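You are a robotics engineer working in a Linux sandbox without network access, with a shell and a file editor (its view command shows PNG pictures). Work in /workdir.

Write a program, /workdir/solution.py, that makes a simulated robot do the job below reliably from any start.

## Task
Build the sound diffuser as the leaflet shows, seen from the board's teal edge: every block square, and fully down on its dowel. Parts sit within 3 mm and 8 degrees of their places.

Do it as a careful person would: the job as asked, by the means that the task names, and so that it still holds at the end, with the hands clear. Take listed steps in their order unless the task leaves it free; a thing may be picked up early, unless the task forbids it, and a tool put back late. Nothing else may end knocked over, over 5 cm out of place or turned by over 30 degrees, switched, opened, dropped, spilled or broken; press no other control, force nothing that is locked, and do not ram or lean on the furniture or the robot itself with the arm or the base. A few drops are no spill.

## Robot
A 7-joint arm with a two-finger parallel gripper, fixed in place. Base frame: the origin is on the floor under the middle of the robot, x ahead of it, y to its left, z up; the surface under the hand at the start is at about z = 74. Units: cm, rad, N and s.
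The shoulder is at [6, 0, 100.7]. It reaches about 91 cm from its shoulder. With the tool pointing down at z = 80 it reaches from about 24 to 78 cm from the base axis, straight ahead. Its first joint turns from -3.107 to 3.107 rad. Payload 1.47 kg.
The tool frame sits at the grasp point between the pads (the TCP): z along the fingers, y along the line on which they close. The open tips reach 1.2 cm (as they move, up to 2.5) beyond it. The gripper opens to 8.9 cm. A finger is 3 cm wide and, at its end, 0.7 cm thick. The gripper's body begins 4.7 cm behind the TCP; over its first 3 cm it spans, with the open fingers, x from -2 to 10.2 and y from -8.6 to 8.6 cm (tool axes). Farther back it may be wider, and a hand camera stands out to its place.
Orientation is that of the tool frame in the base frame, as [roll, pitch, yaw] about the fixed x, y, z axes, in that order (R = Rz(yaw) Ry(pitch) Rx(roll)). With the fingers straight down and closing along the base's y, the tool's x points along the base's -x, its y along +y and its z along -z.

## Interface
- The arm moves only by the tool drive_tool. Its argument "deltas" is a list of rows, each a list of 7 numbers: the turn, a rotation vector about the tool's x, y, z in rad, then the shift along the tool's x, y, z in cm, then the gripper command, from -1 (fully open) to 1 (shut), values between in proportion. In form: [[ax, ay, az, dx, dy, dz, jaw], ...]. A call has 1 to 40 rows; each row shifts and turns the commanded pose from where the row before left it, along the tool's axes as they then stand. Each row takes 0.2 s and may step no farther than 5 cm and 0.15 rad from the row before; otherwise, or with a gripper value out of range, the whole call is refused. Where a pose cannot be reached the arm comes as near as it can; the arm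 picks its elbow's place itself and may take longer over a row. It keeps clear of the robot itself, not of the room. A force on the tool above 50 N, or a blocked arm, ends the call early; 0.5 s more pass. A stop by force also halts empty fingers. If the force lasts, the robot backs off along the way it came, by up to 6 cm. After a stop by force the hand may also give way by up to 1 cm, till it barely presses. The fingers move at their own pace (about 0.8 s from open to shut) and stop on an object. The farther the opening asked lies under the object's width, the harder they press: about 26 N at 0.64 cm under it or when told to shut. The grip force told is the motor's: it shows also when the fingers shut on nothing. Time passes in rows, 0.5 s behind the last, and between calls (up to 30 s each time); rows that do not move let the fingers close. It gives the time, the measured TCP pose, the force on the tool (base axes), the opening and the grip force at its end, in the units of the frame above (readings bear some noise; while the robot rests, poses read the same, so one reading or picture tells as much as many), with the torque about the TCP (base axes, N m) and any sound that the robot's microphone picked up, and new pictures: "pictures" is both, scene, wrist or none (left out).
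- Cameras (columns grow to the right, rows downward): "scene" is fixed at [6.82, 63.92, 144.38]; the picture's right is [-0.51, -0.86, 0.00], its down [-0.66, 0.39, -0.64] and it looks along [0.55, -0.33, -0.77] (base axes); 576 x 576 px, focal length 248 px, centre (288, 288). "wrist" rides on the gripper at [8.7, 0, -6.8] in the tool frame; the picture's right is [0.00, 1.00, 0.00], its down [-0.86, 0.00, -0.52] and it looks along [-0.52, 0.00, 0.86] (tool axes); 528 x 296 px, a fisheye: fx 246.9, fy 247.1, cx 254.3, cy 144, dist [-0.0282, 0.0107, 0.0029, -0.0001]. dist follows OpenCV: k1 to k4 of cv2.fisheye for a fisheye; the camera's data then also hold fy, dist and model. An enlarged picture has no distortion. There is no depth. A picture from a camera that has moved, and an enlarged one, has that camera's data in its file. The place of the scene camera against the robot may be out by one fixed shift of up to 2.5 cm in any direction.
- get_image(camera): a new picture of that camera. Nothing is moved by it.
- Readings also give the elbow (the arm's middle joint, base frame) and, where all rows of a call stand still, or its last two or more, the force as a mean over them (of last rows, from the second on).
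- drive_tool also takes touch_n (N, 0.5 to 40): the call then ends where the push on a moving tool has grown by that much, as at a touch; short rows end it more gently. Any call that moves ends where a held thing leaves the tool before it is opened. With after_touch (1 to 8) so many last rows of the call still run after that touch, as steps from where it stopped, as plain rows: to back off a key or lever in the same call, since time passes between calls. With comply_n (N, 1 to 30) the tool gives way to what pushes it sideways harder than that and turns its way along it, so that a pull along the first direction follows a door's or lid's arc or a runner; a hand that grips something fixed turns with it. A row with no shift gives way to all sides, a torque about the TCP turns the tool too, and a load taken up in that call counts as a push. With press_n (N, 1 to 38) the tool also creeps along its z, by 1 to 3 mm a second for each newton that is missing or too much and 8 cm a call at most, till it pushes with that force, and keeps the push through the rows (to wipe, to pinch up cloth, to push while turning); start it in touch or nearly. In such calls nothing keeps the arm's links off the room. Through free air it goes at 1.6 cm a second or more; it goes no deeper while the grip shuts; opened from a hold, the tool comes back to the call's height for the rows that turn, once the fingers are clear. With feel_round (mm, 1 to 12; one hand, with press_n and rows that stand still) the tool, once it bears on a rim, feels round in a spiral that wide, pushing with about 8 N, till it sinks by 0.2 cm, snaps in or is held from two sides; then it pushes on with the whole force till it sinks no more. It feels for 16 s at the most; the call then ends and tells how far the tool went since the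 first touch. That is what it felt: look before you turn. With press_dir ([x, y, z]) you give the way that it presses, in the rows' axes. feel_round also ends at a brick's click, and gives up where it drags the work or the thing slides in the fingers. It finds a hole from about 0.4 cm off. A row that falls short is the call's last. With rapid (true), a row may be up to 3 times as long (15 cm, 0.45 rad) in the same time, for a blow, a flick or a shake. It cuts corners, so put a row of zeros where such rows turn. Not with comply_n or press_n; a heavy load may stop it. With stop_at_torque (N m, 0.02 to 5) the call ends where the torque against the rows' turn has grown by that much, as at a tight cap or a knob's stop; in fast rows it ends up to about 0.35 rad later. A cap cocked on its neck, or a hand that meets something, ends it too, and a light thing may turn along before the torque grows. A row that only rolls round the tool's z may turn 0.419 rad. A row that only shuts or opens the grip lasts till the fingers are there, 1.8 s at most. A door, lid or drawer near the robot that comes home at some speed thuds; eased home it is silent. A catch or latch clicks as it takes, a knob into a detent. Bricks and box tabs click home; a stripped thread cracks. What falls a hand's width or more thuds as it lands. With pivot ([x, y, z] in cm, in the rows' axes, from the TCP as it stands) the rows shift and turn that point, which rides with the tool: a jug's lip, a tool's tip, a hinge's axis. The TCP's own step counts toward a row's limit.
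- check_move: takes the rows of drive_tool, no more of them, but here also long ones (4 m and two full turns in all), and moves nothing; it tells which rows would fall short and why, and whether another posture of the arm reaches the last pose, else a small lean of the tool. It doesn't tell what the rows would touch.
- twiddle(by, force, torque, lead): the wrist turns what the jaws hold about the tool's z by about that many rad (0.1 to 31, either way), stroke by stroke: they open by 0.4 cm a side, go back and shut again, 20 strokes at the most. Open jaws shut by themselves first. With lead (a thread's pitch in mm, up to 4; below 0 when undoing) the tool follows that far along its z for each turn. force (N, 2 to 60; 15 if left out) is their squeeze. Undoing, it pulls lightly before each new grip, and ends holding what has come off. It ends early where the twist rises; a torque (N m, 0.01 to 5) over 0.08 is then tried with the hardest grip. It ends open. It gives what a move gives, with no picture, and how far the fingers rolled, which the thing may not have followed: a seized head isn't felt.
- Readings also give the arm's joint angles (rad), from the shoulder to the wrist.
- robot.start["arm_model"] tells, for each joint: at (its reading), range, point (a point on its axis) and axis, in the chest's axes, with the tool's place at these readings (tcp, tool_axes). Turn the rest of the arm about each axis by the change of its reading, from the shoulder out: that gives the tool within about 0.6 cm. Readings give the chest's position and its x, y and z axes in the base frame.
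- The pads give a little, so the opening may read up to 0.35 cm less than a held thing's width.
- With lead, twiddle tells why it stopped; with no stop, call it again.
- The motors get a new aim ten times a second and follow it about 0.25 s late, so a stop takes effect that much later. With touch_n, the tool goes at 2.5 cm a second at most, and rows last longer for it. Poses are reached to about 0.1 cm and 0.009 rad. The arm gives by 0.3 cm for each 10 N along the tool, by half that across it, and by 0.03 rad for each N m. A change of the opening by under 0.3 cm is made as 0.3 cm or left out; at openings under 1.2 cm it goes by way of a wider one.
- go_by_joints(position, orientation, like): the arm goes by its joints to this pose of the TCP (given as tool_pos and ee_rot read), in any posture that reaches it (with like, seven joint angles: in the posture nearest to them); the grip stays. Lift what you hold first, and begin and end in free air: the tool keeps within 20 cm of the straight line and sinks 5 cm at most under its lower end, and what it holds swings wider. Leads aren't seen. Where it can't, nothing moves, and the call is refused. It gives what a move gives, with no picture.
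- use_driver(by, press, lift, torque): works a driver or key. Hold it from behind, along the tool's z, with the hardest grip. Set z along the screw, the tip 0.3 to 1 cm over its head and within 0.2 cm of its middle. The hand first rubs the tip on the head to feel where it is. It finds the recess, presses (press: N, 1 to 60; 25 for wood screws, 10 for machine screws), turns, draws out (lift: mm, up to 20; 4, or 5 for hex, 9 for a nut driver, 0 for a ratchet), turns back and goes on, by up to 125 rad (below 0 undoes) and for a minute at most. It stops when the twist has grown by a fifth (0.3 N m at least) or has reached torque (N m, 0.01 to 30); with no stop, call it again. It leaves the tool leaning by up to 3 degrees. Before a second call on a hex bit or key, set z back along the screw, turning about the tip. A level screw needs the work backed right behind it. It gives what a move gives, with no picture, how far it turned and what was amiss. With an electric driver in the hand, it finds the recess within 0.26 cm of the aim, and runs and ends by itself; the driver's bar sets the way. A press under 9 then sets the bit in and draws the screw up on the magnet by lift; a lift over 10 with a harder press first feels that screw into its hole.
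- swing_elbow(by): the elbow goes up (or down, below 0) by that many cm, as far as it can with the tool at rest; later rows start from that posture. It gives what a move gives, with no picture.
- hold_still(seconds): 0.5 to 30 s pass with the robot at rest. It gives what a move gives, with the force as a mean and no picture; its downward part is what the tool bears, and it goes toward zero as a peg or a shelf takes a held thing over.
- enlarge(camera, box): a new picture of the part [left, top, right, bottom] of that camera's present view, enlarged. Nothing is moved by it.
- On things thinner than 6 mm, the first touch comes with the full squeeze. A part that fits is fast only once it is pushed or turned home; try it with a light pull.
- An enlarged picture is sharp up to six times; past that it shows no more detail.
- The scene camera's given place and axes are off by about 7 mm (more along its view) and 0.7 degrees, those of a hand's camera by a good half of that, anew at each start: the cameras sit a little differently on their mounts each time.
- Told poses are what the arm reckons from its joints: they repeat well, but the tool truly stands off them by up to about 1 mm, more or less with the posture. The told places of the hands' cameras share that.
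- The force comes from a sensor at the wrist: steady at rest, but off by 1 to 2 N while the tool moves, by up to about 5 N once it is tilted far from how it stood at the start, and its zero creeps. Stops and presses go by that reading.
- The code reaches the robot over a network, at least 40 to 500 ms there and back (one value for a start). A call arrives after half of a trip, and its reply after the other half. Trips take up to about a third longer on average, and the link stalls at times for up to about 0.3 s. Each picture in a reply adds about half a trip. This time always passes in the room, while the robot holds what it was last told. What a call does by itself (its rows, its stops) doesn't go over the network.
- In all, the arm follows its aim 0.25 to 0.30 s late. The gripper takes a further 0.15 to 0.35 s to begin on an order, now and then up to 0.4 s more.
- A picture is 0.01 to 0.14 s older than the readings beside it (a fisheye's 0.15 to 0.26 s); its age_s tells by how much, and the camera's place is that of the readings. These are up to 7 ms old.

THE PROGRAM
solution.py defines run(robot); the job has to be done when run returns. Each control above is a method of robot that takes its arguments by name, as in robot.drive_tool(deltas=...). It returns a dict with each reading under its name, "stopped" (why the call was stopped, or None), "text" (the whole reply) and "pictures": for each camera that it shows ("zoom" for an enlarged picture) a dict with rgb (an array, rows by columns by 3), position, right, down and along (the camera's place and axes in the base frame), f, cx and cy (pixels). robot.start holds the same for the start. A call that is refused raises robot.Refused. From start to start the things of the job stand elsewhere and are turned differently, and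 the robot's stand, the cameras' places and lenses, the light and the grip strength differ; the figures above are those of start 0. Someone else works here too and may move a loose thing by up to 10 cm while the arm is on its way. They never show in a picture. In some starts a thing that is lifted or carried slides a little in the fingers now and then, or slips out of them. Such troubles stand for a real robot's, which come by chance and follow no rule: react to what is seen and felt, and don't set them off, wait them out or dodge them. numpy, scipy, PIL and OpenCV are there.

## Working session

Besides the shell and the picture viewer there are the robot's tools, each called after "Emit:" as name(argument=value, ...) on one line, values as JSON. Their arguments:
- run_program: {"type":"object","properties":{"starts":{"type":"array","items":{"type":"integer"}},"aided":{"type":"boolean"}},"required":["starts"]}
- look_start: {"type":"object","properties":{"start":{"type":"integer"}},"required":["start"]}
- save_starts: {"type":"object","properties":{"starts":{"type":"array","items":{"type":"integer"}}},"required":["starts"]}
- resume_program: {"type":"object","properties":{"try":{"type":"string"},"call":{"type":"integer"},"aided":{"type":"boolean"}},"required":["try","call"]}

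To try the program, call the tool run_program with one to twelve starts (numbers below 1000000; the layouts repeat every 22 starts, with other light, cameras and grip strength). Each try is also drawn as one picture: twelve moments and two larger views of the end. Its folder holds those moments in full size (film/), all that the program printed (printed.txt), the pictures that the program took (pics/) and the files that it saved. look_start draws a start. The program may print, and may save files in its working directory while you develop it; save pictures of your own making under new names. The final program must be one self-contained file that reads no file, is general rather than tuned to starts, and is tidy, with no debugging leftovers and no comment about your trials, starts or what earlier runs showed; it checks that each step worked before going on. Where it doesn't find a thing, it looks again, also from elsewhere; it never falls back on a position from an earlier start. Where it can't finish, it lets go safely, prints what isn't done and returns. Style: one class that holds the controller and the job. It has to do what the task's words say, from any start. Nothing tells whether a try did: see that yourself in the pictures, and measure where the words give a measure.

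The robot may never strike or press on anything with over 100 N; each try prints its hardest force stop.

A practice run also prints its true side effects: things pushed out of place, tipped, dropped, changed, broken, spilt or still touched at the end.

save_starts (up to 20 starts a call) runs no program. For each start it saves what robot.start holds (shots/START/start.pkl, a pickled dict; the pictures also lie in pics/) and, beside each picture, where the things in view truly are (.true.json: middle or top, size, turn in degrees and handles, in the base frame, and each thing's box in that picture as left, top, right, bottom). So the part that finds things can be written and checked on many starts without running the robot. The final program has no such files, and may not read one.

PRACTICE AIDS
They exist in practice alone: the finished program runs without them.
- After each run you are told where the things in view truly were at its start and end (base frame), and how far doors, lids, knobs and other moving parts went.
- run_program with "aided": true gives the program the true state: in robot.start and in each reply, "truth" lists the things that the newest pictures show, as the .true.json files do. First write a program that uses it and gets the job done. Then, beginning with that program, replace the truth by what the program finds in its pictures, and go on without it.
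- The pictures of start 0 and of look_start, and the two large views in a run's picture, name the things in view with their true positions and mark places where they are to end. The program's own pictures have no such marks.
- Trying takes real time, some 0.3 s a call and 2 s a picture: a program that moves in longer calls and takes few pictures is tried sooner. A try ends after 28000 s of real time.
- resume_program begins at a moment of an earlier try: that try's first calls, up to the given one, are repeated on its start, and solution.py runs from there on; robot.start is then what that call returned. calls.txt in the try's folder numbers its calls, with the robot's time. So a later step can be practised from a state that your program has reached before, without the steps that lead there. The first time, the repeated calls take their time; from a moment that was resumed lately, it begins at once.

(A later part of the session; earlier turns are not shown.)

```bash
cd /workdir && ls && wc -l src/*.py dev.py && ./tr.sh 014_start0 014_start19
```

```text
__pycache__
c1.py
dev.py
g1.py
g2.py
g3.py
lib0.py
lm.py
lm2.py
m1.py
m2.py
mk.sh
mkdb.py
mont.py
p1.py
p2.py
p3.py
p4.py
pics
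runs
shots
solution.py
src
src_v1
start0
t2.py
t3.py
t4.py
t_board.py
t_cal.py
t_h.py
t_hand.py
t_l2.py
t_leaf.py
t_load.py
t_plan.py
t_s.py
tl.py
tl2.py
tmp
tr.sh
x1.py
x2.py
   46 src/a_head.py
  137 src/b_geom.py
  144 src/c_pics.py
   74 src/d_board.py
  212 src/e_blocks.py
   75 src/f_leaf.py
  745 src/k_class.py
   74 dev.py
 1507 total
== 014_start0
30 t50 unfold None 
64 t94 survey 17 [] [0.68] 
83 t139 stop {'press_n': 10} foot [-4.14 6.16 0.35] F [-0.7, -0.2, 0.4] [0.01, -0.04, 0.0] [] 
86 t144 short [-0.08 -0.12 -0.8] [63.04 0.86 88.86 -0.08 -0.01] [0.703, 0.635, 0.213, 1.391, -0.141, 1.14, 0.157] 
113 t189 short [-0.09 -0.16 -0.68] [59.37 0.65 88.97 1.7 0.01] [0.311, 0.527, 0.419, 1.597, -0.229, 1.077, -1.559] 
127 t218 measure_load True [-0. 0. 0.57] 8.7 
142 t251 LOST [53.21 8.81 86.83] [27.52 -17.18 11.33] ['rest', 'drive', 'drive', 'move', 'carry', 'carry'] 
176 t308 unfold None 
182 t316 find_stray blue blue [58.8 11. 75.3] z[0. 0. 1.] sc0.99 flat 26s 
182 t316 survey 17 [] [0.68] 
187 t331 unfold None 
199 t350 approach False blue [58.7 11. 75.3] z[-0. -0. -1.] sc0.99 flat [1.59 0.92] 
200 t351 choose 2 blue [58.7 11. 75.3] z[-0. -0. -1.] sc0.99 flat [55.22 0.21 77.36 0.14 -0.52] o6.2 c28 1s 
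208 t367 free_spot blue [55.1 9.5 76.] z[0.98 0.19 -0.] sc0.00 flat 2s 
212 t375 measure_load True [-0.12 0. 1.19] 30.1 
215 t381 stop {'touch_n': 5} foot [27.71 -16.33 0.44] F [-0.5, 0.1, -0.2] [0.01, -0.08, -0.02] ['stopped in row 8: touch; the commanded pose now lies on the '] 
217 t385 choose 1 blue [55.1 9.5 76.] z[0.98 0.19 -0.] sc0.00 flat [51.76 0.17 78.82 -0.58 -0.52] o8.9 c23 2s 
225 t404 pick w 4.65 
229 t411 measure_load True [-0.19 -0. 1.94] 51.1 
232 t417 stop {'touch_n': 5} foot [28.71 -14.85 -0.64] F [-0.6, -0.2, -0.1] [0.02, -0.08, 0.0] ['stopped in row 3: touch; the commanded pose now lies on the '] 
236 t426 unfold None 
264 t476 short [-0.11 -0.1 -0.75] [54.8 0.71 88.9 0.07 -0.01] [0.476, 0.353, 0.267, 1.827, -0.112, 0.986, 0.005] 
278 t500 measure_load True [-0.83 0. 0.59] 8.9 
296 t545 measure_load True [-0.14 -0. 0.62] 34.0 
299 t554 stop {'touch_n': 5} foot [27.56 -16.48 -0.93] F [-0.5, -0.4, 0.0] [0.03, -0.05, 0.0] ['stopped in row 4: touch; the commanded pose now lies on the '] 
326 t605 short [-0.18 -0.14 -0.62] [50.41 0.79 89.03 -0.01 -0.] [0.525, 0.206, 0.279, 2.026, -0.072, 0.92, 0.059] 
353 t652 short [-0.1 -0.03 -0.78] [63.15 0.73 88.9 0.06 -0.02] [0.564, 0.653, 0.232, 1.36, -0.159, 1.168, 0.031] 
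376 t695 stop {'press_n': 10} foot [-8.39 2.08 1.07] F [-3.2, -4.8, 10.1] [-0.15, 0.14, -0.01] [] 
378 t700 stop {'press_n': 10, 'feel_round': 3} foot [-8.29 2.11 0.05] F [-0.3, -0.8, 0.5] [0.09, -0.02, -0.01] ['stopped in row 5: it sank and bears again, or is held fro
381 t706 short [-0.04 -0.04 -0.65] [59.36 0.93 89.07 -0.14 0.03] [0.674, 0.482, 0.309, 1.648, -0.166, 1.012, 0.251] 
392 t725 LOST [63.38 1.35 89.39] [39.95 -15.17 13.9] ['drive', 'drive', 'move', 'carry', 'carry', 'set_on'] 
426 t782 unfold None 
432 t791 find_stray red red [64.3 3.6 76.5] z[0. 0. 1.] sc0.94 flat 25s 
432 t791 survey 17 [] [0.68, 0.0] 
437 t805 unfold None 
471 t866 stop {'press_n': 10} foot [0.01 -2.08 1.05] F [-3.2, -3.8, 9.2] [-0.16, 0.24, -0.02] [] 
473 t870 stop {'press_n': 10, 'feel_round': 3} foot [0.01 -2.02 0.01] F [0.0, -0.7, 0.5] [0.05, 0.04, -0.03] ['stopped in row 5: it sank and bears again, or is held from 
476 t876 short [-0.06 -0.05 -0.67] [54.65 0.79 89.03 -0.01 0.03] [0.658, 0.314, 0.145, 1.874, -0.058, 0.93, 0.049] 
501 t924 stop {'press_n': 10} foot [-4.16 -6.17 1.07] F [-3.3, -3.9, 10.0] [-0.21, 0.17, -0.02] [] 
503 t928 stop {'press_n': 10, 'feel_round': 3} foot [-4.18 -6.13 0.04] F [0.0, -0.4, 0.4] [0.01, 0.01, -0.01] ['stopped in row 5: it sank and bears again, or is held from
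506 t934 short [-0.11 -0.08 -0.59] [50.52 0.87 89.11 -0.09 0.04] [0.721, 0.18, 0.159, 2.061, -0.038, 0.869, 0.117] 
520 t962 measure_load True [-0.34 0. 0.58] 8.6 
552 t1022 short [-0.08 -0.14 -0.7] [51.12 0.63 88.96 0.16 0.] [0.447, 0.22, 0.19, 2.004, -0.052, 0.918, -0.117] 
573 t1058 stop {'press_n': 10} foot [-8.3 6.25 0.9] F [-2.6, -3.5, 10.0] [-0.25, 0.18, -0.01] [] 
575 t1062 stop {'press_n': 10, 'feel_round': 3} foot [-8.31 6.29 -0.11] F [-0.4, -0.8, 0.4] [0.05, -0.04, -0.02] ['stopped in row 5: it sank and bears again, or is held f
578 t1068 short [-0.07 -0.07 -0.81] [63.46 0.92 88.88 -0.14 0.02] [0.724, 0.632, 0.265, 1.408, -0.169, 1.105, 0.232] 
589 t1084 LOST [27.28 48.86 92.96] [-19.19 -7.28 17.5] ['drive', 'drive', 'move', 'carry', 'carry', 'set_on'] 
624 t1146 find_stray brown brown [16.9 47. 76.] z[0.97 -0.24 0.] sc0.97 flat 21s 
624 t1146 survey 17 [] [0.0] 
635 t1168 unfold None 
638 t1172 inspect False (2, 0) [0.98 -0.23 4.86] 0.6 0.82 0.82 
664 t1211 survey 17 [] [0.0] 
675 t1231 unfold None 
704 t1275 survey 17 [] [0.0] 
715 t1296 unfold None 
744 t1340 survey 17 [] [0.0] 
755 t1361 unfold None 
784 t1404 survey 17 [] [0.0] 
795 t1424 unfold None 
824 t1469 survey 17 [] [0.0] 
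835 t1490 unfold None 
== 014_start19
86 t140 short [-0.17 -0.08 -0.73] [62.94 0.86 88.94 -0.08 0.] [0.983, 0.618, -0.171, 1.414, 0.106, 1.117, 0.016] 
98 t161 LOST [53.28 35.94 81.91] [8.33 2.14 6.45] ['drive', 'drive', 'move', 'carry', 'carry', 'set_on'] 
132 t217 unfold None 
138 t225 find_stray blue blue [56.7 32.2 76.1] z[0.29 -0.38 0.88] sc0.96 free 23s 
143 t240 unfold None 
176 t296 short [-0.03 -0.11 -0.73] [59.43 0.65 88.93 -1.44 -0.01] [0.731, 0.496, -0.099, 1.597, 0.058, 1.061, 1.4] 
205 t344 short [-0.22 -0.18 -0.63] [54.58 0.72 89.02 0.07 -0.] [0.674, 0.328, 0.047, 1.848, -0.017, 0.965, -0.058] 
207 t345 choose 2 blue [56.7 32.2 76.1] z[0.29 -0.38 0.88] sc0.96 free [60.01 0.57 78.11 1.64 -0.] o6.2 c27 1s 
210 t350 approach False blue [56.7 32.1 75.9] z[0.28 -0.37 0.89] sc0.96 free [-0.02 0.58] 
211 t352 choose 0 blue [56.7 32.1 75.9] z[0.28 -0.37 0.89] sc0.96 free [60.04 0.55 78.14 1.66 0.45] o6.2 c4 1s 
233 t388 stop {'touch_n': 10} foot [0.02 -6.21 0.32] F [0.1, -0.1, 0.2] [0.0, 0.02, -0.01] ['stopped in row 11: touch; the commanded pose now lies on the'] 
234 t389 stop {'press_n': 12, 'comply_n': 2} foot [0.04 -6.11 0.31] F [-0.8, -2.1, 11.8] [-0.1, 0.24, -0.08] [] 
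236 t394 short [-0.23 -0.29 -0.66] [50.62 0.79 89.01 -0.01 -0.01] [0.726, 0.211, 0.07, 2.009, -0.021, 0.93, 0.023] 
247 t411 LOST [65.76 33.06 85.74] [19.15 8.92 10.31] ['drive', 'drive', 'move', 'carry', 'carry', 'set_on'] 
281 t470 unfold None 
287 t478 find_stray red red [64.8 34.2 76.5] z[0. 0. 1.] sc0.97 flat 25s 
292 t491 unfold None 
322 t544 short [-0.11 -0.1 -0.75] [62.93 0.73 88.9 0.06 0.] [0.756, 0.611, -0.042, 1.415, 0.026, 1.115, -0.073] 
353 t594 short [-0.09 -0.21 -0.76] [59.32 0.93 88.9 -0.15 -0.] [0.916, 0.485, 0.017, 1.614, -0.012, 1.045, 0.159] 
379 t634 short [-0.24 -0.09 -0.76] [54.51 0.79 88.91 -0.01 0.01] [0.806, 0.323, -0.014, 1.859, 0.002, 0.955, 0.012] 
400 t669 stop {'press_n': 10} foot [-4.14 -6.18 0.98] F [-3.0, -3.0, 9.3] [-0.23, 0.24, -0.02] [] 
402 t673 stop {'press_n': 10, 'feel_round': 3} foot [-4.16 -6.16 -0.05] F [0.3, 0.0, 0.1] [-0.02, 0.1, -0.01] ['stopped in row 5: it sank and bears again, or is held from
405 t678 short [-0.12 -0.19 -0.56] [50.48 0.87 89.15 -0.09 0.04] [0.857, 0.173, 0.019, 2.066, -0.012, 0.86, 0.101] 
419 t702 measure_load True [-1.29 -0. 0.66] 34.2 
446 t759 short [-0.13 -0.11 -0.77] [51.07 0.63 88.88 0.15 -0.01] [0.665, 0.223, -0.042, 1.995, 0.017, 0.929, -0.168] 
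460 t782 measure_load True [-0.28 0. 0.94] -2.8 
469 t799 short [-0.08 -0.11 -0.77] [63.86 0.92 88.94 -0.14 -0.06] [0.855, 0.707, 0.098, 1.248, -0.061, 1.246, 0.169] 
493 t841 short [-0.05 -0.01 -0.83] [63.51 0.66 88.85 0.12 0.01] [0.644, 0.632, 0.023, 1.386, -0.012, 1.121, -0.113] 
519 t888 short [-0.11 -0.03 -0.74] [58.96 0.72 88.91 0.06 0.] [0.674, 0.471, 0.059, 1.637, -0.033, 1.035, -0.04] 
533 t909 measure_load True [-1.19 0. 0.84] 16.5 
550 t939 measure_load True [-0.27 -0. 1.02] -3.3 
562 t960 stop {'touch_n': 10} foot [-4.18 -2.07 0.22] F [-0.1, -0.7, -0.1] [0.05, -0.05, -0.01] ['stopped in row 12: touch; the commanded pose now lies on the'] 
563 t961 stop {'press_n': 12, 'comply_n': 2} foot [-4.18 -2.07 0.2] F [-1.2, -1.3, 10.7] [0.03, -0.01, -0.01] [] 
565 t965 short [-0.11 -0.16 -0.73] [55.29 0.87 89.01 -0.08 -0.07] [0.717, 0.403, 0.169, 1.73, -0.065, 1.082, 0.127] 
576 t980 LOST [24.41 59.38 94.58] [-28.66 -1.9 19.12] ['drive', 'drive', 'move', 'carry', 'carry', 'set_on'] 
603 t1033 short [0.43 0.39 -0.17] [43.03 2.28 111.3 1.18 0.1] [3.079, -0.257, -0.726, 1.829, -0.08, 1.463, -1.093] 
606 t1037 short [-2.55 -0.12 -0.38] [41.84 2.24 111.68 0.62 0.25] [2.615, -0.384, -0.368, 2.026, 0.002, 1.274, -0.595] 
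641 t1100 unfold None 
647 t1108 find_stray tan tan [27.2 64.5 76.] z[-0.32 -0.95 0.] sc1.00 flat 29s 
652 t1130 unfold None 
661 t1144 find_stray tan tan [39.1 65.2 76.] z[-1. -0.05 0.] sc0.96 flat 27s 
666 t1156 unfold None 
675 t1169 inspect False (2, 0) [0.86 -0.17 5.94] 1.1 0.84 0.84 
712 t1227 unfold None 
752 t1289 unfold None 
792 t1349 unfold None 
832 t1412 unfold None 
```

```bash
cd /workdir && cat src/k_class.py
```

```text
# ---------------------------------------------------------------- the controller and the job

class Diffuser:
    """Builds the diffuser.

    A step that goes amiss raises InterruptedError, after which everything is looked at anew.
    RuntimeError means that the job can't be finished.
    """

    def __init__(self, robot):
        self.robot = robot
        self.plan = {}  # the colour that belongs on each cell
        self.built = {}  # the block that stands on each cell
        self.loose = []  # the other blocks whose places are known
        self.load = None  # the block in the hand, with its pose in the tool's frame
        self.board = self.leaflet = None
        self.bare = None  # the outline of the part of the table that holds only the kit
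        self.surveys = 0
        self.reserved = []  # the room that a grasp needs for which blocks are being moved
        self.aim, self.vain = None, []  # the hand's pose at the table, and those that went amiss
        self.reading = self.pose = None
        self.note(robot.start)
        self.opening = FULL_OPENING
        self.shoulder = np.add(robot.start["chest position"], robot.start["arm_model"]["point"][1])
        picture = robot.start["pictures"]["wrist"]
        self.camera = local(self.pose, picture["position"])
        self.sight = picture["along"] @ self.pose[1]
        self.mount = np.zeros(6)  # the error in the wrist camera's given pose
        self.white = None

    # ------------------------------------------------------------ the arm's reach

    def polar(self, pose):
        """Radius and bearing from the shoulder, height, twist against the bearing, and tilt."""
        offset = pose[0] - self.shoulder
        yaw, tilt = hand_angles(pose[1])
        return np.array([np.hypot(*offset[:2]), yaw_of(offset), pose[0][2],
                         wrap(yaw - yaw_of(offset)), tilt])

    def posed(self, radius, bearing, z, twist=0.0, tilt=0.0):
        position = self.shoulder + radius * heading(bearing)
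        return np.array([*position[:2], z]), hand_axes(bearing + twist, tilt)

    def wrist(self, pose):
        """Where the forearm ends."""
        flange = pose[0] - HAND_LENGTH * pose[1][:, 2]
        inward = ((self.shoulder - flange) * [1, 1, 0]) @ pose[1]
        return flange + WRIST_OFFSET * (pose[1] @ unit(inward * [1, 1, 0]))

    def overreach(self, pose):
        return np.linalg.norm(self.wrist(pose) - self.shoulder) - ARM_REACH

    def reachable(self, pose):
        return (self.overreach(pose) < 0.1 and abs(self.polar(pose)[3]) < TWIST_LIMIT
                and apart(pose[0] - HAND_LENGTH * pose[1][:, 2], self.shoulder) > LEAST_REACH)

    def drawn_in(self, pose):
        """The pose, drawn toward the shoulder as far as the arm's reach asks."""
        for _ in range(3):
            inward = unit((self.shoulder - pose[0]) * [1, 1, 0])
            pose = pose[0] + inward * max(self.overreach(pose), 0), pose[1]
        return pose

    # ------------------------------------------------------------ clearance

    def hand_boxes(self, pose, opening, load=None):
        wrist = self.wrist(pose)
        along = unit(self.shoulder - wrist)
        across = unit(np.cross(UP, along))
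        forearm = wrist, np.column_stack([along, across, np.cross(along, across)])
        boxes = [boxed(forearm, np.array([-5.0, -7, -5.5]), np.array([25.0, 7, 5.5]))]
        if load:
            boxes.append((compose(pose, load.pose), half_size(load.colour)))
        return boxes + gripper_boxes(pose, opening)

    def board_boxes(self):
        """The board, the brackets at its corners and the dowels that are still bare."""
        low = np.array([-BOARD_HALF, BOARD_NEAR, -BOARD_THICK])
        high = np.array([BOARD_HALF, BOARD_FAR, 0.0])
        bounds = [(low, high)]
        for corner in box_corners(low, high)[::2]:
            middle = corner - np.sign(corner) * [1.0, 1.0, 0.0]
            bounds.append((middle - [2.6, 2.6, 0.0], middle + [2.6, 2.6, BOARD_THICK]))
        for middle in map(cell_centre, self.plan.keys() - self.built.keys()):
            bounds.append((middle - DOWEL_RADIUS, middle + [DOWEL_RADIUS, DOWEL_RADIUS, DOWEL_HEIGHT]))
        return [boxed(self.board, low, high) for low, high in bounds]

    def block_boxes(self, but=None):
        return [solid(block) for block in [*self.loose, *self.built.values()] if block is not but]

    def fixed_boxes(self):
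        return [self.leaflet, *map(solid, self.built.values()), *self.board_boxes()]

    def room(self, poses, opening, load, boxes):
        """How far each of the boxes stays from the hand and its load at these poses."""
        return gaps([box for pose in poses for box in self.hand_boxes(pose, opening, load)], boxes)

    def on_bare_table(self, point):
        return cv2.pointPolygonTest(self.bare, point[:2].tolist(), True) > -2

    # ------------------------------------------------------------ paths

    def column(self, pose, z):
        """Poses from this one up to a height, in the plane of the fingers and within reach."""
        across, rise = pose[1][:, 1], max(z - pose[0][2], 0)
        up = UP - across * across[2]
        return [self.drawn_in((pose[0] + up * part / up[2], pose[1]))
                for part in np.linspace(0, rise, int(rise / 2) + 2)]

    def way_up(self, pose, load=None):
        """Poses from this one up to where the hand and its load pass over all blocks."""
        top = max(CRUISE_Z, heights([TABLE, *self.block_boxes()])[1] + 1.6)
        return self.column(pose, pose[0][2] + top - heights(self.hand_boxes(pose, SIDE, load))[0])

    def arc(self, start, end):
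        """Poses from one to the other, round the shoulder."""
        start, end = self.polar(start), self.polar(end)
        radius, bearing, z, twist, tilt = end - start
        length = np.linalg.norm([radius, bearing * max(start[0], end[0]), z])
        count = int(max(length / 3.3, np.hypot(bearing + twist, tilt) / 0.13)) + 1
        return [self.drawn_in(self.posed(*between))
                for between in np.linspace(start, end, count + 1)[1:]]

    def way(self, start, goal):
        """Poses from start to goal, swinging inward where the leaflet is in the way."""
        for radius in (None, 60, 54, 48, 42, 36):
            inner = [self.posed(min(radius, own), *rest)
                     for own, *rest in map(self.polar, (start, goal)) if radius]
            stops = [start, *inner, goal]
            path = [pose for pair in zip(stops, stops[1:]) for pose in self.arc(*pair)]
            if self.leaflet is None:
                break
            room = [self.room([pose], self.opening, self.load, [self.leaflet])[0] for pose in path]
            if min(room) >= min(3.0, room[0] - 0.2, room[-1] - 0.2):
                break
        return path[:-1] + [self.drawn_in(goal)]

    def high_way(self, goal):
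        return [self.way_up(pose, self.load)[-1] for pose in self.way(self.pose, goal)]

    def home(self):
        """The nearest pose that is well clear of everything."""
        return self.posed(48, self.polar(self.pose)[1], 106, 0, 0.2)

    # ------------------------------------------------------------ moving

    def note(self, reading):
        """Takes in the robot's reply, and watches over the load."""
        self.reading = reading
        self.pose = (np.array(reading["tool_pos"], float),
                     Rotation.from_euler("xyz", reading["ee_rot"]).as_matrix())
        if self.load and reading["width"] < min(HEIGHT.values()) - 0.5:
            self.load = None
            raise InterruptedError("a block slipped out of the fingers")
        return reading

    def rest(self):
        self.note(self.robot.hold_still(seconds=0.6))

    def drive(self, poses, step=3.5, **options):
        """Goes through the poses in rows of at most step. False if it was stopped on the way."""
        rows = []
        for before, after in zip([self.pose] + poses, poses):
            shift, axes = compose(invert(before), after)
            swing = Rotation.from_matrix(axes).as_rotvec()
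            count = int(max(np.linalg.norm(shift) / step, np.linalg.norm(swing) / 0.14)) + 1
            rows += [np.r_[swing, shift @ turn(swing * k / count)] / count for k in range(count)]
        jaw = float(np.clip(1 - 2 * self.opening / FULL_OPENING, -1, 1))
        rows = [row.tolist() + [jaw] for row in rows + [np.zeros(6)] * 2]
        for first in range(0, len(rows), 40):
            if self.note(self.robot.drive_tool(deltas=rows[first:first + 40], **options))["stopped"]:
                self.rest()
                return False
        return True

    def move(self, poses, step=3.5, **options):
        """Goes through the poses, where nothing should be in the way."""
        if not self.drive(poses, step, **options):
            raise InterruptedError("the hand met something")
        if np.linalg.norm(self.pose[0] - poses[-1][0]) > 2.0:
            self.by_joints(self.pose, self.reading["joint angles"])  # takes back what was asked
            raise InterruptedError("the arm fell short of a pose")

    def by_joints(self, pose, like):
        angles = Rotation.from_matrix(pose[1]).as_euler("xyz")
        self.note(self.robot.go_by_joints(position=pose[0].tolist(), orientation=angles.tolist(),
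                                          like=[float(angle) for angle in like]))

    def lower(self, by, step, force):
        """Goes straight down. False if it touched something."""
        return self.drive([(self.pose[0] - by * UP, self.pose[1])], step, touch_n=force)

    def set_fingers(self, opening):
        self.opening = opening
        self.drive([self.pose])

    def rise(self):
        self.move(self.way_up(self.pose, self.load)[1:], 2.5)

    def travel(self, goal):
        """Goes to a pose above all blocks; unfolds the arm first if it has rolled far round."""
        upper_arm, forearm = np.abs(self.reading["joint angles"])[[2, 4]]
        if upper_arm > 0.9 or forearm > 1.7:
            self.drive(self.high_way(self.home()))
            self.unfold()
        self.move(self.high_way(goal))

    def carry(self, goal):
        """Takes the load to above a pose, no higher than the things on the way ask."""
        if self.missing() or not self.on_bare_table(self.pose[0]):
            self.rise()
        boxes = [TABLE, *self.board_boxes(), *self.block_boxes()]
        for z in np.arange(max(self.pose[0][2], goal[0][2]), 112, 0.7):
            up = self.column(self.pose, z)
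            over = self.way(up[-1], self.column(goal, z)[-1])
            if self.room(up[-1:] + over, self.reading["width"], self.load, boxes).min() > CARRY_GAP:
                break
        self.move(up[1:], 2.0)
        self.move(over, 2.0)

    def unfold(self):
        """Takes up the posture for the whole job: elbow up, with the camera facing outward."""
        self.by_joints(self.home(), [self.polar(self.pose)[1], 0, 0, 2.0, 0, 1.0, 0])

    # ------------------------------------------------------------ looking

    def look(self, box=None):
        """A view from the wrist camera: all of it, or a part of it enlarged."""
        self.rest()
        if box is None:
            picture = self.robot.get_image(camera="wrist")["pictures"]["wrist"]
        else:
            picture = self.robot.enlarge(camera="wrist", box=list(box))["pictures"]["zoom"]
        axes = np.column_stack([picture["right"], picture["down"], picture["along"]])
        view = SimpleNamespace(
            rgb=picture["rgb"], hand=self.pose, dist=picture.get("dist"),
            told=(place(self.pose, self.camera), Rotation.from_matrix(axes).as_matrix()),
            focal=np.array([picture["f"], picture.get("fy", picture["f"])]),
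            centre=np.array([picture["cx"], picture["cy"]]) - 0.5)
        view.pose = camera_pose(view, self.mount)
        view.white = guess_white(view.rgb) if self.white is None else self.white
        view.smooth = cv2.GaussianBlur(view.rgb.astype(np.float32), (0, 0), 0.7)
        view.relief = (2 * np.sqrt((view.smooth + 4) / (view.white + 4))).astype(np.float32)
        view.colours = colour_maps(view.smooth, view.white)
        view.usable = usable_pixels(view, self.reading["width"])
        return view

    def look_from(self, pose, box=None):
        self.travel(pose)
        return self.look(box)

    def look_round(self, point):
        """Close views of a point from above and from several sides."""
        bearing, views = yaw_of(point - self.shoulder), []
        for twist, tilt in ((0, 0.95), (1.3, 0.1), (0, 0.4), (-1.3, 0.1)):
            axes = hand_axes(bearing + twist, tilt)
            pose = self.drawn_in((point - axes @ (self.camera + 30 * self.sight), axes))
            if self.reachable(pose) and self.room([pose], FULL_OPENING, self.load, [self.leaflet]) > 1.5:
                views.append(self.look_from(pose, WIDE))
        return views

    def find_board(self):
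        first = self.polar(self.pose)[1]
        for bearing, radius in itertools.product((first / 2, 0.0, 1.0, -0.8), (46, 54)):
            view = self.look_from(self.posed(radius, bearing, 108, 0, 0.6))
            self.board = spot_board(view, view.pose[0])
            if self.board and self.measure_board():
                return
        raise RuntimeError("the board was not found")

    def measure_board(self):
        """Looks at the board from all round, which also tells how the camera sits on the hand."""
        radius, bearing, *_ = self.polar(self.board)
        self.white = guess_white(self.look_from(self.posed(radius - 6, bearing, 108, 0, 0.85), WIDE).rgb)
        views = []
        for twist, z, tilt, outward in ((0, 100, 0.5, -3), (2.5, 100, 0, 4), (1.57, 100, 0.4, -2),
                                        (1.57, 91, 0, 1), (0, 91, 0, 0), (-1.57, 91, 0, 1),
                                        (-2.5, 100, 0, 4), (0, 100, 0, 2)):
            position = self.board[0] + outward * heading(bearing + twist)
            pose = np.array([*position[:2], z]), hand_axes(bearing + twist, tilt)
            views.append(self.look_from(pose, WIDE))
        mount, board, error = calibrate(views, self.board)
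        if error < 1.0:
            self.mount, self.board = mount, board
        return error < 1.0

    def follow_board(self, view):
        """Corrects the board's pose, as it has some play in its brackets."""
        boxes = [solid(block) for block in self.loose]
        if self.load:
            boxes.append((compose(view.hand, self.load.pose), half_size(self.load.colour) + 0.3))
        self.board = fit_board(view, self.board, list(self.built.values()), boxes)
        for cell, block in self.built.items():
            block.pose = self.seat(cell)

    def read_leaflet(self):
        """Reads the plan until two places of view agree on it."""
        radius, bearing, *_ = self.polar(self.board)
        panels = []
        for (z, twist), aside in itertools.product(((108, 0.0), (112, -0.4), (112, 0.4), (104, 0.0)),
                                                   (-0.3, -0.55, 0.0, 0.3)):
< truncated lines 302-448 >
... (0, 0.6 * half[2]), (0, -0.6 * half[2])]
        for axis, sign in itertools.product(range(3), (1, -1)):
            across, width = sign * axes[:, axis], 2 * half[axis]
            if abs(across[2]) > 0.72 or width > FULL_OPENING - 1:
                continue
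            forward = unit(np.cross(UP, across))
            up = np.cross(across, forward)
            misfits = [skew * UP for skew in skews]  # the closing fingers square the block
            if abs(across[2]) > 0.1 and 0 in skews:
                misfits.append(np.arcsin(across[2]) * forward)
            for tilt, depth, (aside, along) in itertools.product(tilts, depths, offsets):
                rising, inside = up @ axes + 1e-9, along * UP
                top = place(block.pose, inside) + up * ((half - np.sign(rising) * inside) / abs(rising)).min()
                tip = tip_reach(width) * np.cos(tilt) + 1.5 * abs(np.sin(tilt))
                offset = (tip - depth) * up + (aside - 1.3 * np.sin(tilt)) * forward
                hand = np.column_stack([forward, across, -up]) @ turn([0, tilt, 0])
                load = new_block(block.colour, compose(invert((top + offset, hand)), block.pose),
                                 known=block.known)
                landing = self.landing(load)
                takes = 0 if ready(load) else landing.takes
                for misfit in misfits if not landing.awkward else ():
                    pose, angle = (top + turn(misfit) @ offset, turn(misfit) @ hand), np.linalg.norm(misfit)
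                    if self.reachable(pose):
                        cost = (12 * takes + 150 * (takes >= block.takes) + self.awkwardness(pose) + 8 * angle
                                + 2 * abs(aside) + abs(along) + depths[depth] + 5 * (axis == 2))
                        yield SimpleNamespace(block=block, pose=pose, load=load, takes=takes, cost=cost,
                                              width=width / np.cos(angle) + 3 * np.tan(angle))

    def with_room(self, grasp):
        """The grasp with each opening that leaves room, and the loose blocks that are in its way."""
        others = [other for other in self.loose if other is not grasp.block]
        boxes = [*map(solid, others), *self.fixed_boxes(), TABLE]
        way = self.way_up(grasp.pose, grasp.load)
        swept = [(compose(step, grasp.load.pose), half_size(grasp.block.colour))
                 for step in way if apart(step[0], grasp.pose[0]) > 0.1]
        for play in (2.2, 1.2):
            opening = min(grasp.width + play, FULL_OPENING)
            hand = [box for step in way[::3] for box in self.hand_boxes(step, opening)]
            room = gaps(swept + hand + gripper_boxes(grasp.pose, grasp.width), boxes)
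            if opening > grasp.width + 1 and room[len(others):].min() > 0.2:
                blockers = [other for other, gap in zip(others, room) if gap < 0.45]
                cost = grasp.cost + 100 * len(blockers) + 0.6 * (2.2 - play) + max(2 - room[:-1].min(), 0)
                yield SimpleNamespace(**{**vars(grasp), "cost": cost}, opening=opening, blockers=blockers)

    def best_grasp(self, blocks):
        """The best grasp of any of these blocks, or None."""
        best = None
        for skews in ([0.0], [-0.6, -0.4, -0.2, 0.2, 0.4, 0.6]):
            grasps = [grasp for block in blocks for grasp in self.grasps(block, skews)]
            for grasp in sorted(grasps, key=lambda grasp: grasp.cost):
                if best and grasp.cost > best.cost:
                    break
                best = min([*self.with_room(grasp), best], key=lambda way: way.cost if way else np.inf)
            if best and not best.blockers:
                break
        return best

    def choose(self, blocks):
        """A grasp of one of these blocks, or else of a block that is in their way."""
        self.reserved = []
        for _ in range(5):
            grasp = self.best_grasp(blocks)
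            if grasp is None:
                break
            if not grasp.blockers:
                return grasp
            self.reserved += self.hand_boxes(grasp.pose, grasp.opening)
            blocks = grasp.blockers
        raise InterruptedError(f"a {blocks[0].colour} block can't be got at")

    # ------------------------------------------------------------ picking up and setting down

    def approach(self, grasp):
        """Comes down on a block, looking at it twice. False if it isn't the way up that was thought."""
        block, views = grasp.block, []
        hold = compose(invert(block.pose), grasp.pose)
        self.opening, self.aim = grasp.opening, grasp.pose
        self.travel(self.way_up(grasp.pose)[-1])
        for above in (heights([solid(block)])[1] + 1.0 - heights(gripper_boxes(grasp.pose, SIDE))[0], 0):
            views.append(self.look(WIDE))
            if not self.still_there(block, views[-1:] if block.free is ON_TABLE else views):
                self.loose, self.aim = [other for other in self.loose if other is not block], None
                raise InterruptedError("a block is not where it was")
            end = hole_end(views[-1], block, self.block_boxes(block))
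            if end > 0 or end and not block.known:
                block.pose, block.known = overturned(block.pose) if end > 0 else block.pose, True
                return False
            self.aim = compose(block.pose, hold)
            way = self.column(self.column(self.aim, self.aim[0][2] + above)[-1], self.pose[0][2])
            self.move(way[::-1], 2.5, touch_n=5)
        return True

    def pick(self, grasp):
        """Takes a block, unless the look at it shows that another grasp is needed."""
        if not self.approach(grasp):
            return self.rise()
        self.set_fingers(0.0)
        width = 2 * np.abs(grasp.load.pose[1][1]) @ half_size(grasp.block.colour)
        if not width - 0.4 < self.reading["width"] < min(width + 1.0, grasp.opening - 0.4):
            self.set_fingers(grasp.opening)
            raise InterruptedError("the fingers missed a block")
        self.loose = [other for other in self.loose if other is not grasp.block]
        shift, axes = compose(invert(self.pose), self.aim)
        pitch = Rotation.from_matrix(axes).as_rotvec() * [0, 1, 0]
        self.load, self.aim = grasp.load, None
        self.load.pose = compose((shift * [1, 0, 1], turn(pitch)), self.load.pose)

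    def let_go(self):
        self.load = None
        self.set_fingers(max(RELEASE_OPENING, self.reading["width"] + 1.2))
        self.rise()

    def free_spot(self):
        """The load as it would lie on a bare place, from where it can be taken further."""
        landing, boxes = self.landing(self.load), [*map(solid, self.loose), *self.fixed_boxes()]
        bearing, options = self.polar(self.board)[1], []
        for radius, aside in itertools.product(range(36, 70, 4), np.arange(-1.0, 1.01, 0.08)):
            for twist in (0.0, -0.7, 0.7, -1.4, 1.4, -2.1, 2.1):
                pose = self.posed(radius, bearing + aside, landing.z, twist, landing.tilt)
                if not (self.on_bare_table(pose[0]) and self.reachable(pose)):
                    continue
                block = new_block(self.load.colour, compose(pose, self.load.pose), takes=landing.takes)
                round_it = gaps([solid(block)], boxes + self.reserved).min()
                room = self.room([pose], self.reading["width"] + 2, None, boxes).min() if round_it > 2 else 0
                if room > 1:
                    cost = apart(pose[0], self.pose[0]) / 15 + self.awkwardness(pose)
                    options.append((cost - min(round_it, 8) - min(room, 3), block))
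        if not options:
            raise RuntimeError("there is no bare place to set a block down")
        tried = []
        for _, block in sorted(options, key=lambda option: option[0]):
            if len(tried) < 10 and all(apart(block.pose[0], other.pose[0]) > 5 for other in tried):
                grasp = self.best_grasp([block])
                if grasp and grasp.takes < block.takes and not grasp.blockers:
                    return block
                tried.append(block)
        return tried[0]

    def park(self):
        """Sets the load down on the table, nearer to upright if the grasp allows it."""
        block = self.free_spot()
        block.known, self.aim = self.load.known, compose(block.pose, invert(self.load.pose))
        self.carry(self.aim)
        self.measure_load(self.look(WIDE))
        position, axes = compose(block.pose, invert(self.load.pose))
        if self.drive(self.column((position + UP, axes), self.pose[0][2])[::-1], 2.0, touch_n=5):
            self.lower(2.0, 0.25, 5)
        if self.pose[0][2] > position[2] + 1.5:
            raise InterruptedError("the place for a block wasn't bare")
        self.loose.append(block)
        self.aim = None
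        self.let_go()

    # ------------------------------------------------------------ placing

    def seat(self, cell, yaw=0.0):
        """The pose of the block that belongs on a cell."""
        return compose(self.board, (cell_centre(cell) + HEIGHT[self.plan[cell]] / 2 * UP, spin(yaw)))

    def placing(self, cell):
        """How to turn the load on a cell so that the hand has most room; None if it has none."""
        boxes, options = [*self.block_boxes(), self.leaflet], []
        for yaw in np.arange(4) * np.pi / 2:
            pose = compose(self.seat(cell, yaw), invert(self.load.pose))
            room = self.room([pose], RELEASE_OPENING, None, boxes)
            if self.reachable(pose) and room[len(self.loose):].min() > 0.1:
                options.append((abs(self.polar(pose)[3]) - 4 * room[:len(self.loose)].min(initial=1.5), yaw))
        return min(options)[1] if options else None

    def foot(self):
        """The middle of the load's underside, in the board's frame."""
        return local(self.board, place(compose(self.pose, self.load.pose), -half_size(self.load.colour) * UP))

    def line_up(self, cell):
        """Brings the load's foot over a cell."""
        for _ in range(4):
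            self.rest()
            error = (cell_centre(cell) - self.foot()) * [1, 1, 0]
            if np.linalg.norm(error) < 0.06:
                break
            self.drive([(self.pose[0] + self.board[1] @ error, self.pose[1])])

    def insert(self, cell):
        """Lowers the load between its neighbours onto its dowel. False if it won't go down."""
        self.line_up(cell)
        if not self.lower(self.foot()[2] - DOWEL_HEIGHT - 0.4, 0.4, 5):
            return False
        self.line_up(cell)
        self.lower(self.foot()[2] + 0.6, 0.2, 10)
        for options in ({}, {"feel_round": 3}):
            if self.foot()[2] > 0.4:
                self.drive([self.pose] * 3, press_n=10, **options)
        if self.foot()[2] > 0.4:
            return False
        self.drive([self.pose] * 2, press_n=12, comply_n=2)
        return True

    def set_on(self, cell):
        """Seats the load on a cell, lets go and looks whether it sits right."""
        for _ in range(3):
            yaw = self.placing(cell)
            if yaw is None:
                break
            self.carry(compose(self.seat(cell, yaw), invert(self.load.pose)))
            view = self.look(WIDE)
            if not self.measure_load(view) or self.placing(cell) is None:
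                break
            self.follow_board(view)
            self.move(self.column(compose(self.seat(cell, yaw), invert(self.load.pose)), self.pose[0][2])[-1:])
            if self.insert(cell):
                self.built[cell] = new_block(self.load.colour, self.seat(cell))
                self.let_go()
                view = self.look(WIDE)
                self.follow_board(view)
                return self.inspect([view], [cell])
        self.park()
        raise InterruptedError("a block would not go onto its dowel")

    # ------------------------------------------------------------ the job

    def open_cells(self):
        """The cells that are still to be filled, in the leaflet's order."""
        cells = self.plan.keys() - self.built.keys()
        return sorted(cells, key=lambda cell: (HEIGHT[self.plan[cell]], -cell[1], cell[0]))

    def work_toward(self, cell):
        """Moves one block: onto the cell if it can, else out of the way or nearer to upright."""
        colour = self.plan[cell]
        if not self.load:
            wanted = ([block for block in self.loose if self.over_board(block)]
                      or [block for block in self.loose if block.colour == colour])
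            if not wanted:
                raise InterruptedError(f"a {colour} block can't be found")
            self.pick(self.choose(wanted))
        if self.load:
            if self.load.colour == colour and ready(self.load) and not any(map(self.over_board, self.loose)):
                self.set_on(cell)
            else:
                self.park()

    def review(self):
        """Looks anew at the loose blocks and at those that are built."""
        if self.aim:
            self.vain.append(self.aim)
        self.aim = None
        self.rise()
        self.survey()
        if self.built:
            self.inspect(self.look_round(self.board[0] + 4 * UP), list(self.built))

    def build(self):
        self.unfold()
        self.find_board()
        self.read_leaflet()
        self.survey()
        mishap, most, moves, setbacks = None, 0, 0, 0
        while moves < 24 and setbacks < 7:
            try:
                if mishap:
                    self.review()
                    mishap = None
                if self.open_cells():
                    self.work_toward(self.open_cells()[0])
                else:
                    self.inspect(self.look_round(self.board[0] + 4 * UP), list(self.built))
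                    if not self.open_cells():
                        return
            except InterruptedError as error:
                mishap, setbacks = error, setbacks + 1
                print(f"Looking again: {error}.")
            moves += 1
            if len(self.built) > most:
                most, moves, setbacks = len(self.built), 0, 0
        raise RuntimeError(mishap or "a block can't be brought to its place")

    def withdraw(self):
        """Sets down what the hand holds, and takes the hand clear."""
        if self.load:
            self.park()
        self.rise()
        self.travel(self.home())

    def run(self):
        troubles = (RuntimeError, InterruptedError, self.robot.Refused)
        try:
            self.build()
            print("The diffuser is built.")
        except troubles as error:
            left = ", ".join(self.plan[cell] for cell in self.open_cells()) or "all"
            print(f"Not finished: {error}. Blocks not on their dowels: {left}.")
        try:
            self.withdraw()
        except troubles as error:
            print(f"The hand could not be taken clear: {error}.")


def run(robot):
    Diffuser(robot).run()
```

```bash
cd /workdir && sed -n 296,452p src/k_class.py
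```

```text
    def read_leaflet(self):
        """Reads the plan until two places of view agree on it."""
        radius, bearing, *_ = self.polar(self.board)
        panels = []
        for (z, twist), aside in itertools.product(((108, 0.0), (112, -0.4), (112, 0.4), (104, 0.0)),
                                                   (-0.3, -0.55, 0.0, 0.3)):
            pose = self.posed(radius - 6, bearing + aside, z, twist - 0.7 * aside, 0.9)
            panel = read_panel(self.look_from(pose, WIDE))
            if panel:
                panels.append(panel)
                agreeing = [other for other in panels if other.plan == panel.plan]
                if np.linalg.norm(agreeing[0].eye - panel.eye) > 8:
                    self.plan, self.leaflet = panel.plan, leaflet_box(agreeing)
                    return
        raise RuntimeError("the leaflet could not be read")

    # ------------------------------------------------------------ keeping track of the blocks

    def missing(self):
        """The colours of the blocks whose places aren't known."""
        blocks = [*self.loose, *self.built.values(), *([self.load] if self.load else [])]
        lacking = Counter(self.plan.values()) - Counter(block.colour for block in blocks)
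        return list(lacking.elements())

    def could_hold_block(self, point):
        return (18 < apart(point, self.shoulder) < 92
                and gaps([((point, np.eye(3)), np.zeros(3))], [self.leaflet]) > 0)

    def could_hold_standing(self, point):
        beside_board = np.abs(local(self.board, point)[:2]) > [BOARD_HALF + 0.5, BOARD_FAR + 0.5]
        return beside_board.any() and self.could_hold_block(point)

    def over_board(self, block):
        """Whether a block is in the way of those that belong on the board."""
        extent = np.array([COLUMNS * PITCH / 2, ROWS * PITCH / 2, 20])
        return gaps([solid(block)], [(self.board, extent)])[0] < 0.1

    def survey(self):
        """Looks over the whole table, from other places each time, and finds all loose blocks."""
        self.set_fingers(self.opening if self.load else FULL_OPENING)
        bearing = self.polar(self.board)[1] + 0.22 * np.sin(2.1 * self.surveys)
        self.surveys += 1
        poses = [self.posed(50, bearing + aside, 108, 0, 0.7) for aside in (-0.75, -0.25, 0.25, 0.75)]
        poses += [self.posed(42, bearing + aside, 104, 0, 0.2) for aside in (0.9, 0.3, -0.3, -0.9)]
        views, ground = [self.look_from(pose) for pose in poses], table_map(self.board[0], 66, 0.4)
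        if self.bare is None:
            self.loose = standing_blocks(views, ground, self.could_hold_standing, [self.leaflet])
            corners = place(self.board, box_corners([-BOARD_HALF, BOARD_NEAR, 0], [BOARD_HALF, BOARD_FAR, 0]))
            points = np.float32([*corners, *(block.pose[0] for block in self.loose)])
            self.bare = cv2.convexHull(points[:, :2].copy())
        else:
            self.loose = [block for block in self.loose
                          if self.still_there(block, best_views(views, block.pose[0], 3))]
        for colour in self.missing():
            self.find_stray(views, colour, ground)

    def evidence(self, views, colour):
        blocks = [*self.loose, *self.built.values()]
        alike = [self.leaflet, *(solid(block) for block in blocks if block.colour == colour)]
        others = [solid(block) for block in blocks if block.colour != colour]
        (alike if colour == "tan" else others).append(self.board_boxes()[0])
        return [with_evidence(view, colour, alike, others) for view in views]

    def find_stray(self, views, colour, ground):
        """Looks for a block that may lie anywhere and anyhow, and goes for a close look at it."""
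        views, boxes = self.evidence(views, colour), [self.leaflet, *self.block_boxes()]
        guesses = [fit_stray(best_views(views, spot, 4), colour, spot, boxes)
                   for spot in stray_spots(views, colour, ground, self.could_hold_block)]
        for guess in sorted(guesses, key=lambda guess: -guess.score)[:3]:
            close = self.look_round(guess.pose[0]) if guess.score > SURE / 2 else []
            if close:
                block = fit_stray(self.evidence(close, colour), colour, guess.pose[0], boxes)
                if block.score > SURE and gaps([solid(block)], boxes).min() > -0.8:
                    self.loose.append(block)
                    return

    def still_there(self, block, views):
        """Refines a loose block's pose. False if it has gone."""
        boxes = [self.leaflet, *self.block_boxes(block)]
        found = fit_block(views, block.colour, block.pose, block.free, (0.6, 0.3, 0.15), boxes)
        if found.score > SURE:
            block.pose = found.pose
        return found.score > SURE

    def inspect(self, views, cells):
        """Counts as loose again those of these blocks that are seen to be turned or not down."""
        for cell in cells:
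            block = self.built[cell]
            boxes = self.block_boxes(block)
            straight, *turned = [
                fit_block(views, block.colour, self.seat(cell, yaw), ON_DOWEL, (0.5, 0.3, 0.15), boxes)
                for yaw in (0, 0.35, -0.35, 0.78)]
            found = max([straight, *turned], key=lambda fit: fit.score + 0.1 * (fit is straight))
            offset, axes = compose(invert(block.pose), found.pose)
            askew = abs(wrap(yaw_of(axes[:, 0]), np.pi / 2))
            self.checked = cell, offset, askew, found.score, straight.score
            if found.score > 0.65 and (askew > 0.085 or np.abs(offset).max() > 0.45):
                del self.built[cell]
                self.loose.append(found)

    def measure_load(self, view):
        """Finds how the block sits in the fingers. False if the view doesn't tell."""
        x, y, z = view.hand[1].T
        free = np.array([[*x, 0, 0, 0], [*z, 0, 0, 0], [0, 0, 0, *y]])
        colour, before = self.load.colour, compose(view.hand, self.load.pose)
        corners = box_corners(-half_size(colour), half_size(colour))
        for slide in ([0, 0, 0], [0, 0.8, 0], [0, 0, 0.2], [0, 0, -0.2], [0.8, 0, 0], [-0.8, 0, 0]):
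            found = fit_block([view], colour, nudge(before, slide @ free), free, (0.6, 0.3, 0.15))
            if found.score > SURE:
                if np.linalg.norm(place(found.pose, corners) - place(before, corners), axis=1).max() < 0.28:
                    # It hasn't slid, so its height in the fingers is known better than it is seen.
                    found = fit_block([view], colour, before, free[:1], (0.3, 0.15))
                self.load.pose = compose(invert(view.hand), found.pose)
                return True
        return False

    # ------------------------------------------------------------ choosing a grasp

    def landing(self, load):
        """The best way to set a load down on one of its faces.

        Gives the hand's tilt and height, how far the fingers then are above the table, and how
        often the block has to be taken again, at the least, till it is on its dowel.
        """
        position, axes = load.pose
        options = []
        for axis, sign in itertools.product(range(3), (1, -1)):
            up = sign * axes[:, axis]
            tilt = np.arctan2(up[0], -up[2])
            if abs(up[1]) < 0.5:
                z = TABLE_Z + half_size(load.colour)[axis] - position @ up
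                gap = heights(gripper_boxes((z * UP, hand_axes(0, tilt)), SIDE))[0] - TABLE_Z
                awkward = max(LEAST_TILT - tilt - 0.1, tilt - MOST_TILT - 0.1, 0.4 - gap, 0)
                takes = 2 - round(axes[:, 2] @ up) * load.known
                options.append(SimpleNamespace(tilt=tilt, z=z, takes=takes, awkward=awkward))
        return min(options, key=lambda way: 100 * way.awkward + way.takes + 0.1 * abs(way.tilt))

    def awkwardness(self, pose):
        """A cost for a pose at the table: for its lean and twist, and for having failed before."""
        _, _, _, twist, tilt = np.abs(self.polar(pose))
        failures = sum(apart(pose[0], position) < 3 and np.abs(pose[1] - axes).max() < 0.25
                       for position, axes in self.vain)
        return 3 * tilt + (0.3 + tilt) * twist + 6 * abs(pose[1][2, 1]) + 8 * failures

    def grasps(self, block, skews):
        """The ways to take a block that the arm can reach, each with its cost."""
        (middle, axes), half = block.pose, half_size(block.colour)
        upright = axes[2, 2] > 0.99
        tilts = [0.0, 0.15, 0.3, 0.45, 0.6, 0.75, 0.9] + ([] if upright else [MOST_TILT, LEAST_TILT])
        depths = {2.0: 0} if upright else {2.0: 0, 3.0: -1, 1.2: 3}  # of the tips, with their costs
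        offsets = [(0, 0), (0.7, 0), (-0.7, 0)]  # across the block, and along its z
        if not upright:
            offsets += [(1.4, 0), (-1.4, 0), (0, 0.6 * half[2]), (0, -0.6 * half[2])]
        for axis, sign in itertools.product(range(3), (1, -1)):
            across, width = sign * axes[:, axis], 2 * half[axis]
            if abs(across[2]) > 0.72 or width > FULL_OPENING - 1:
                continue
```

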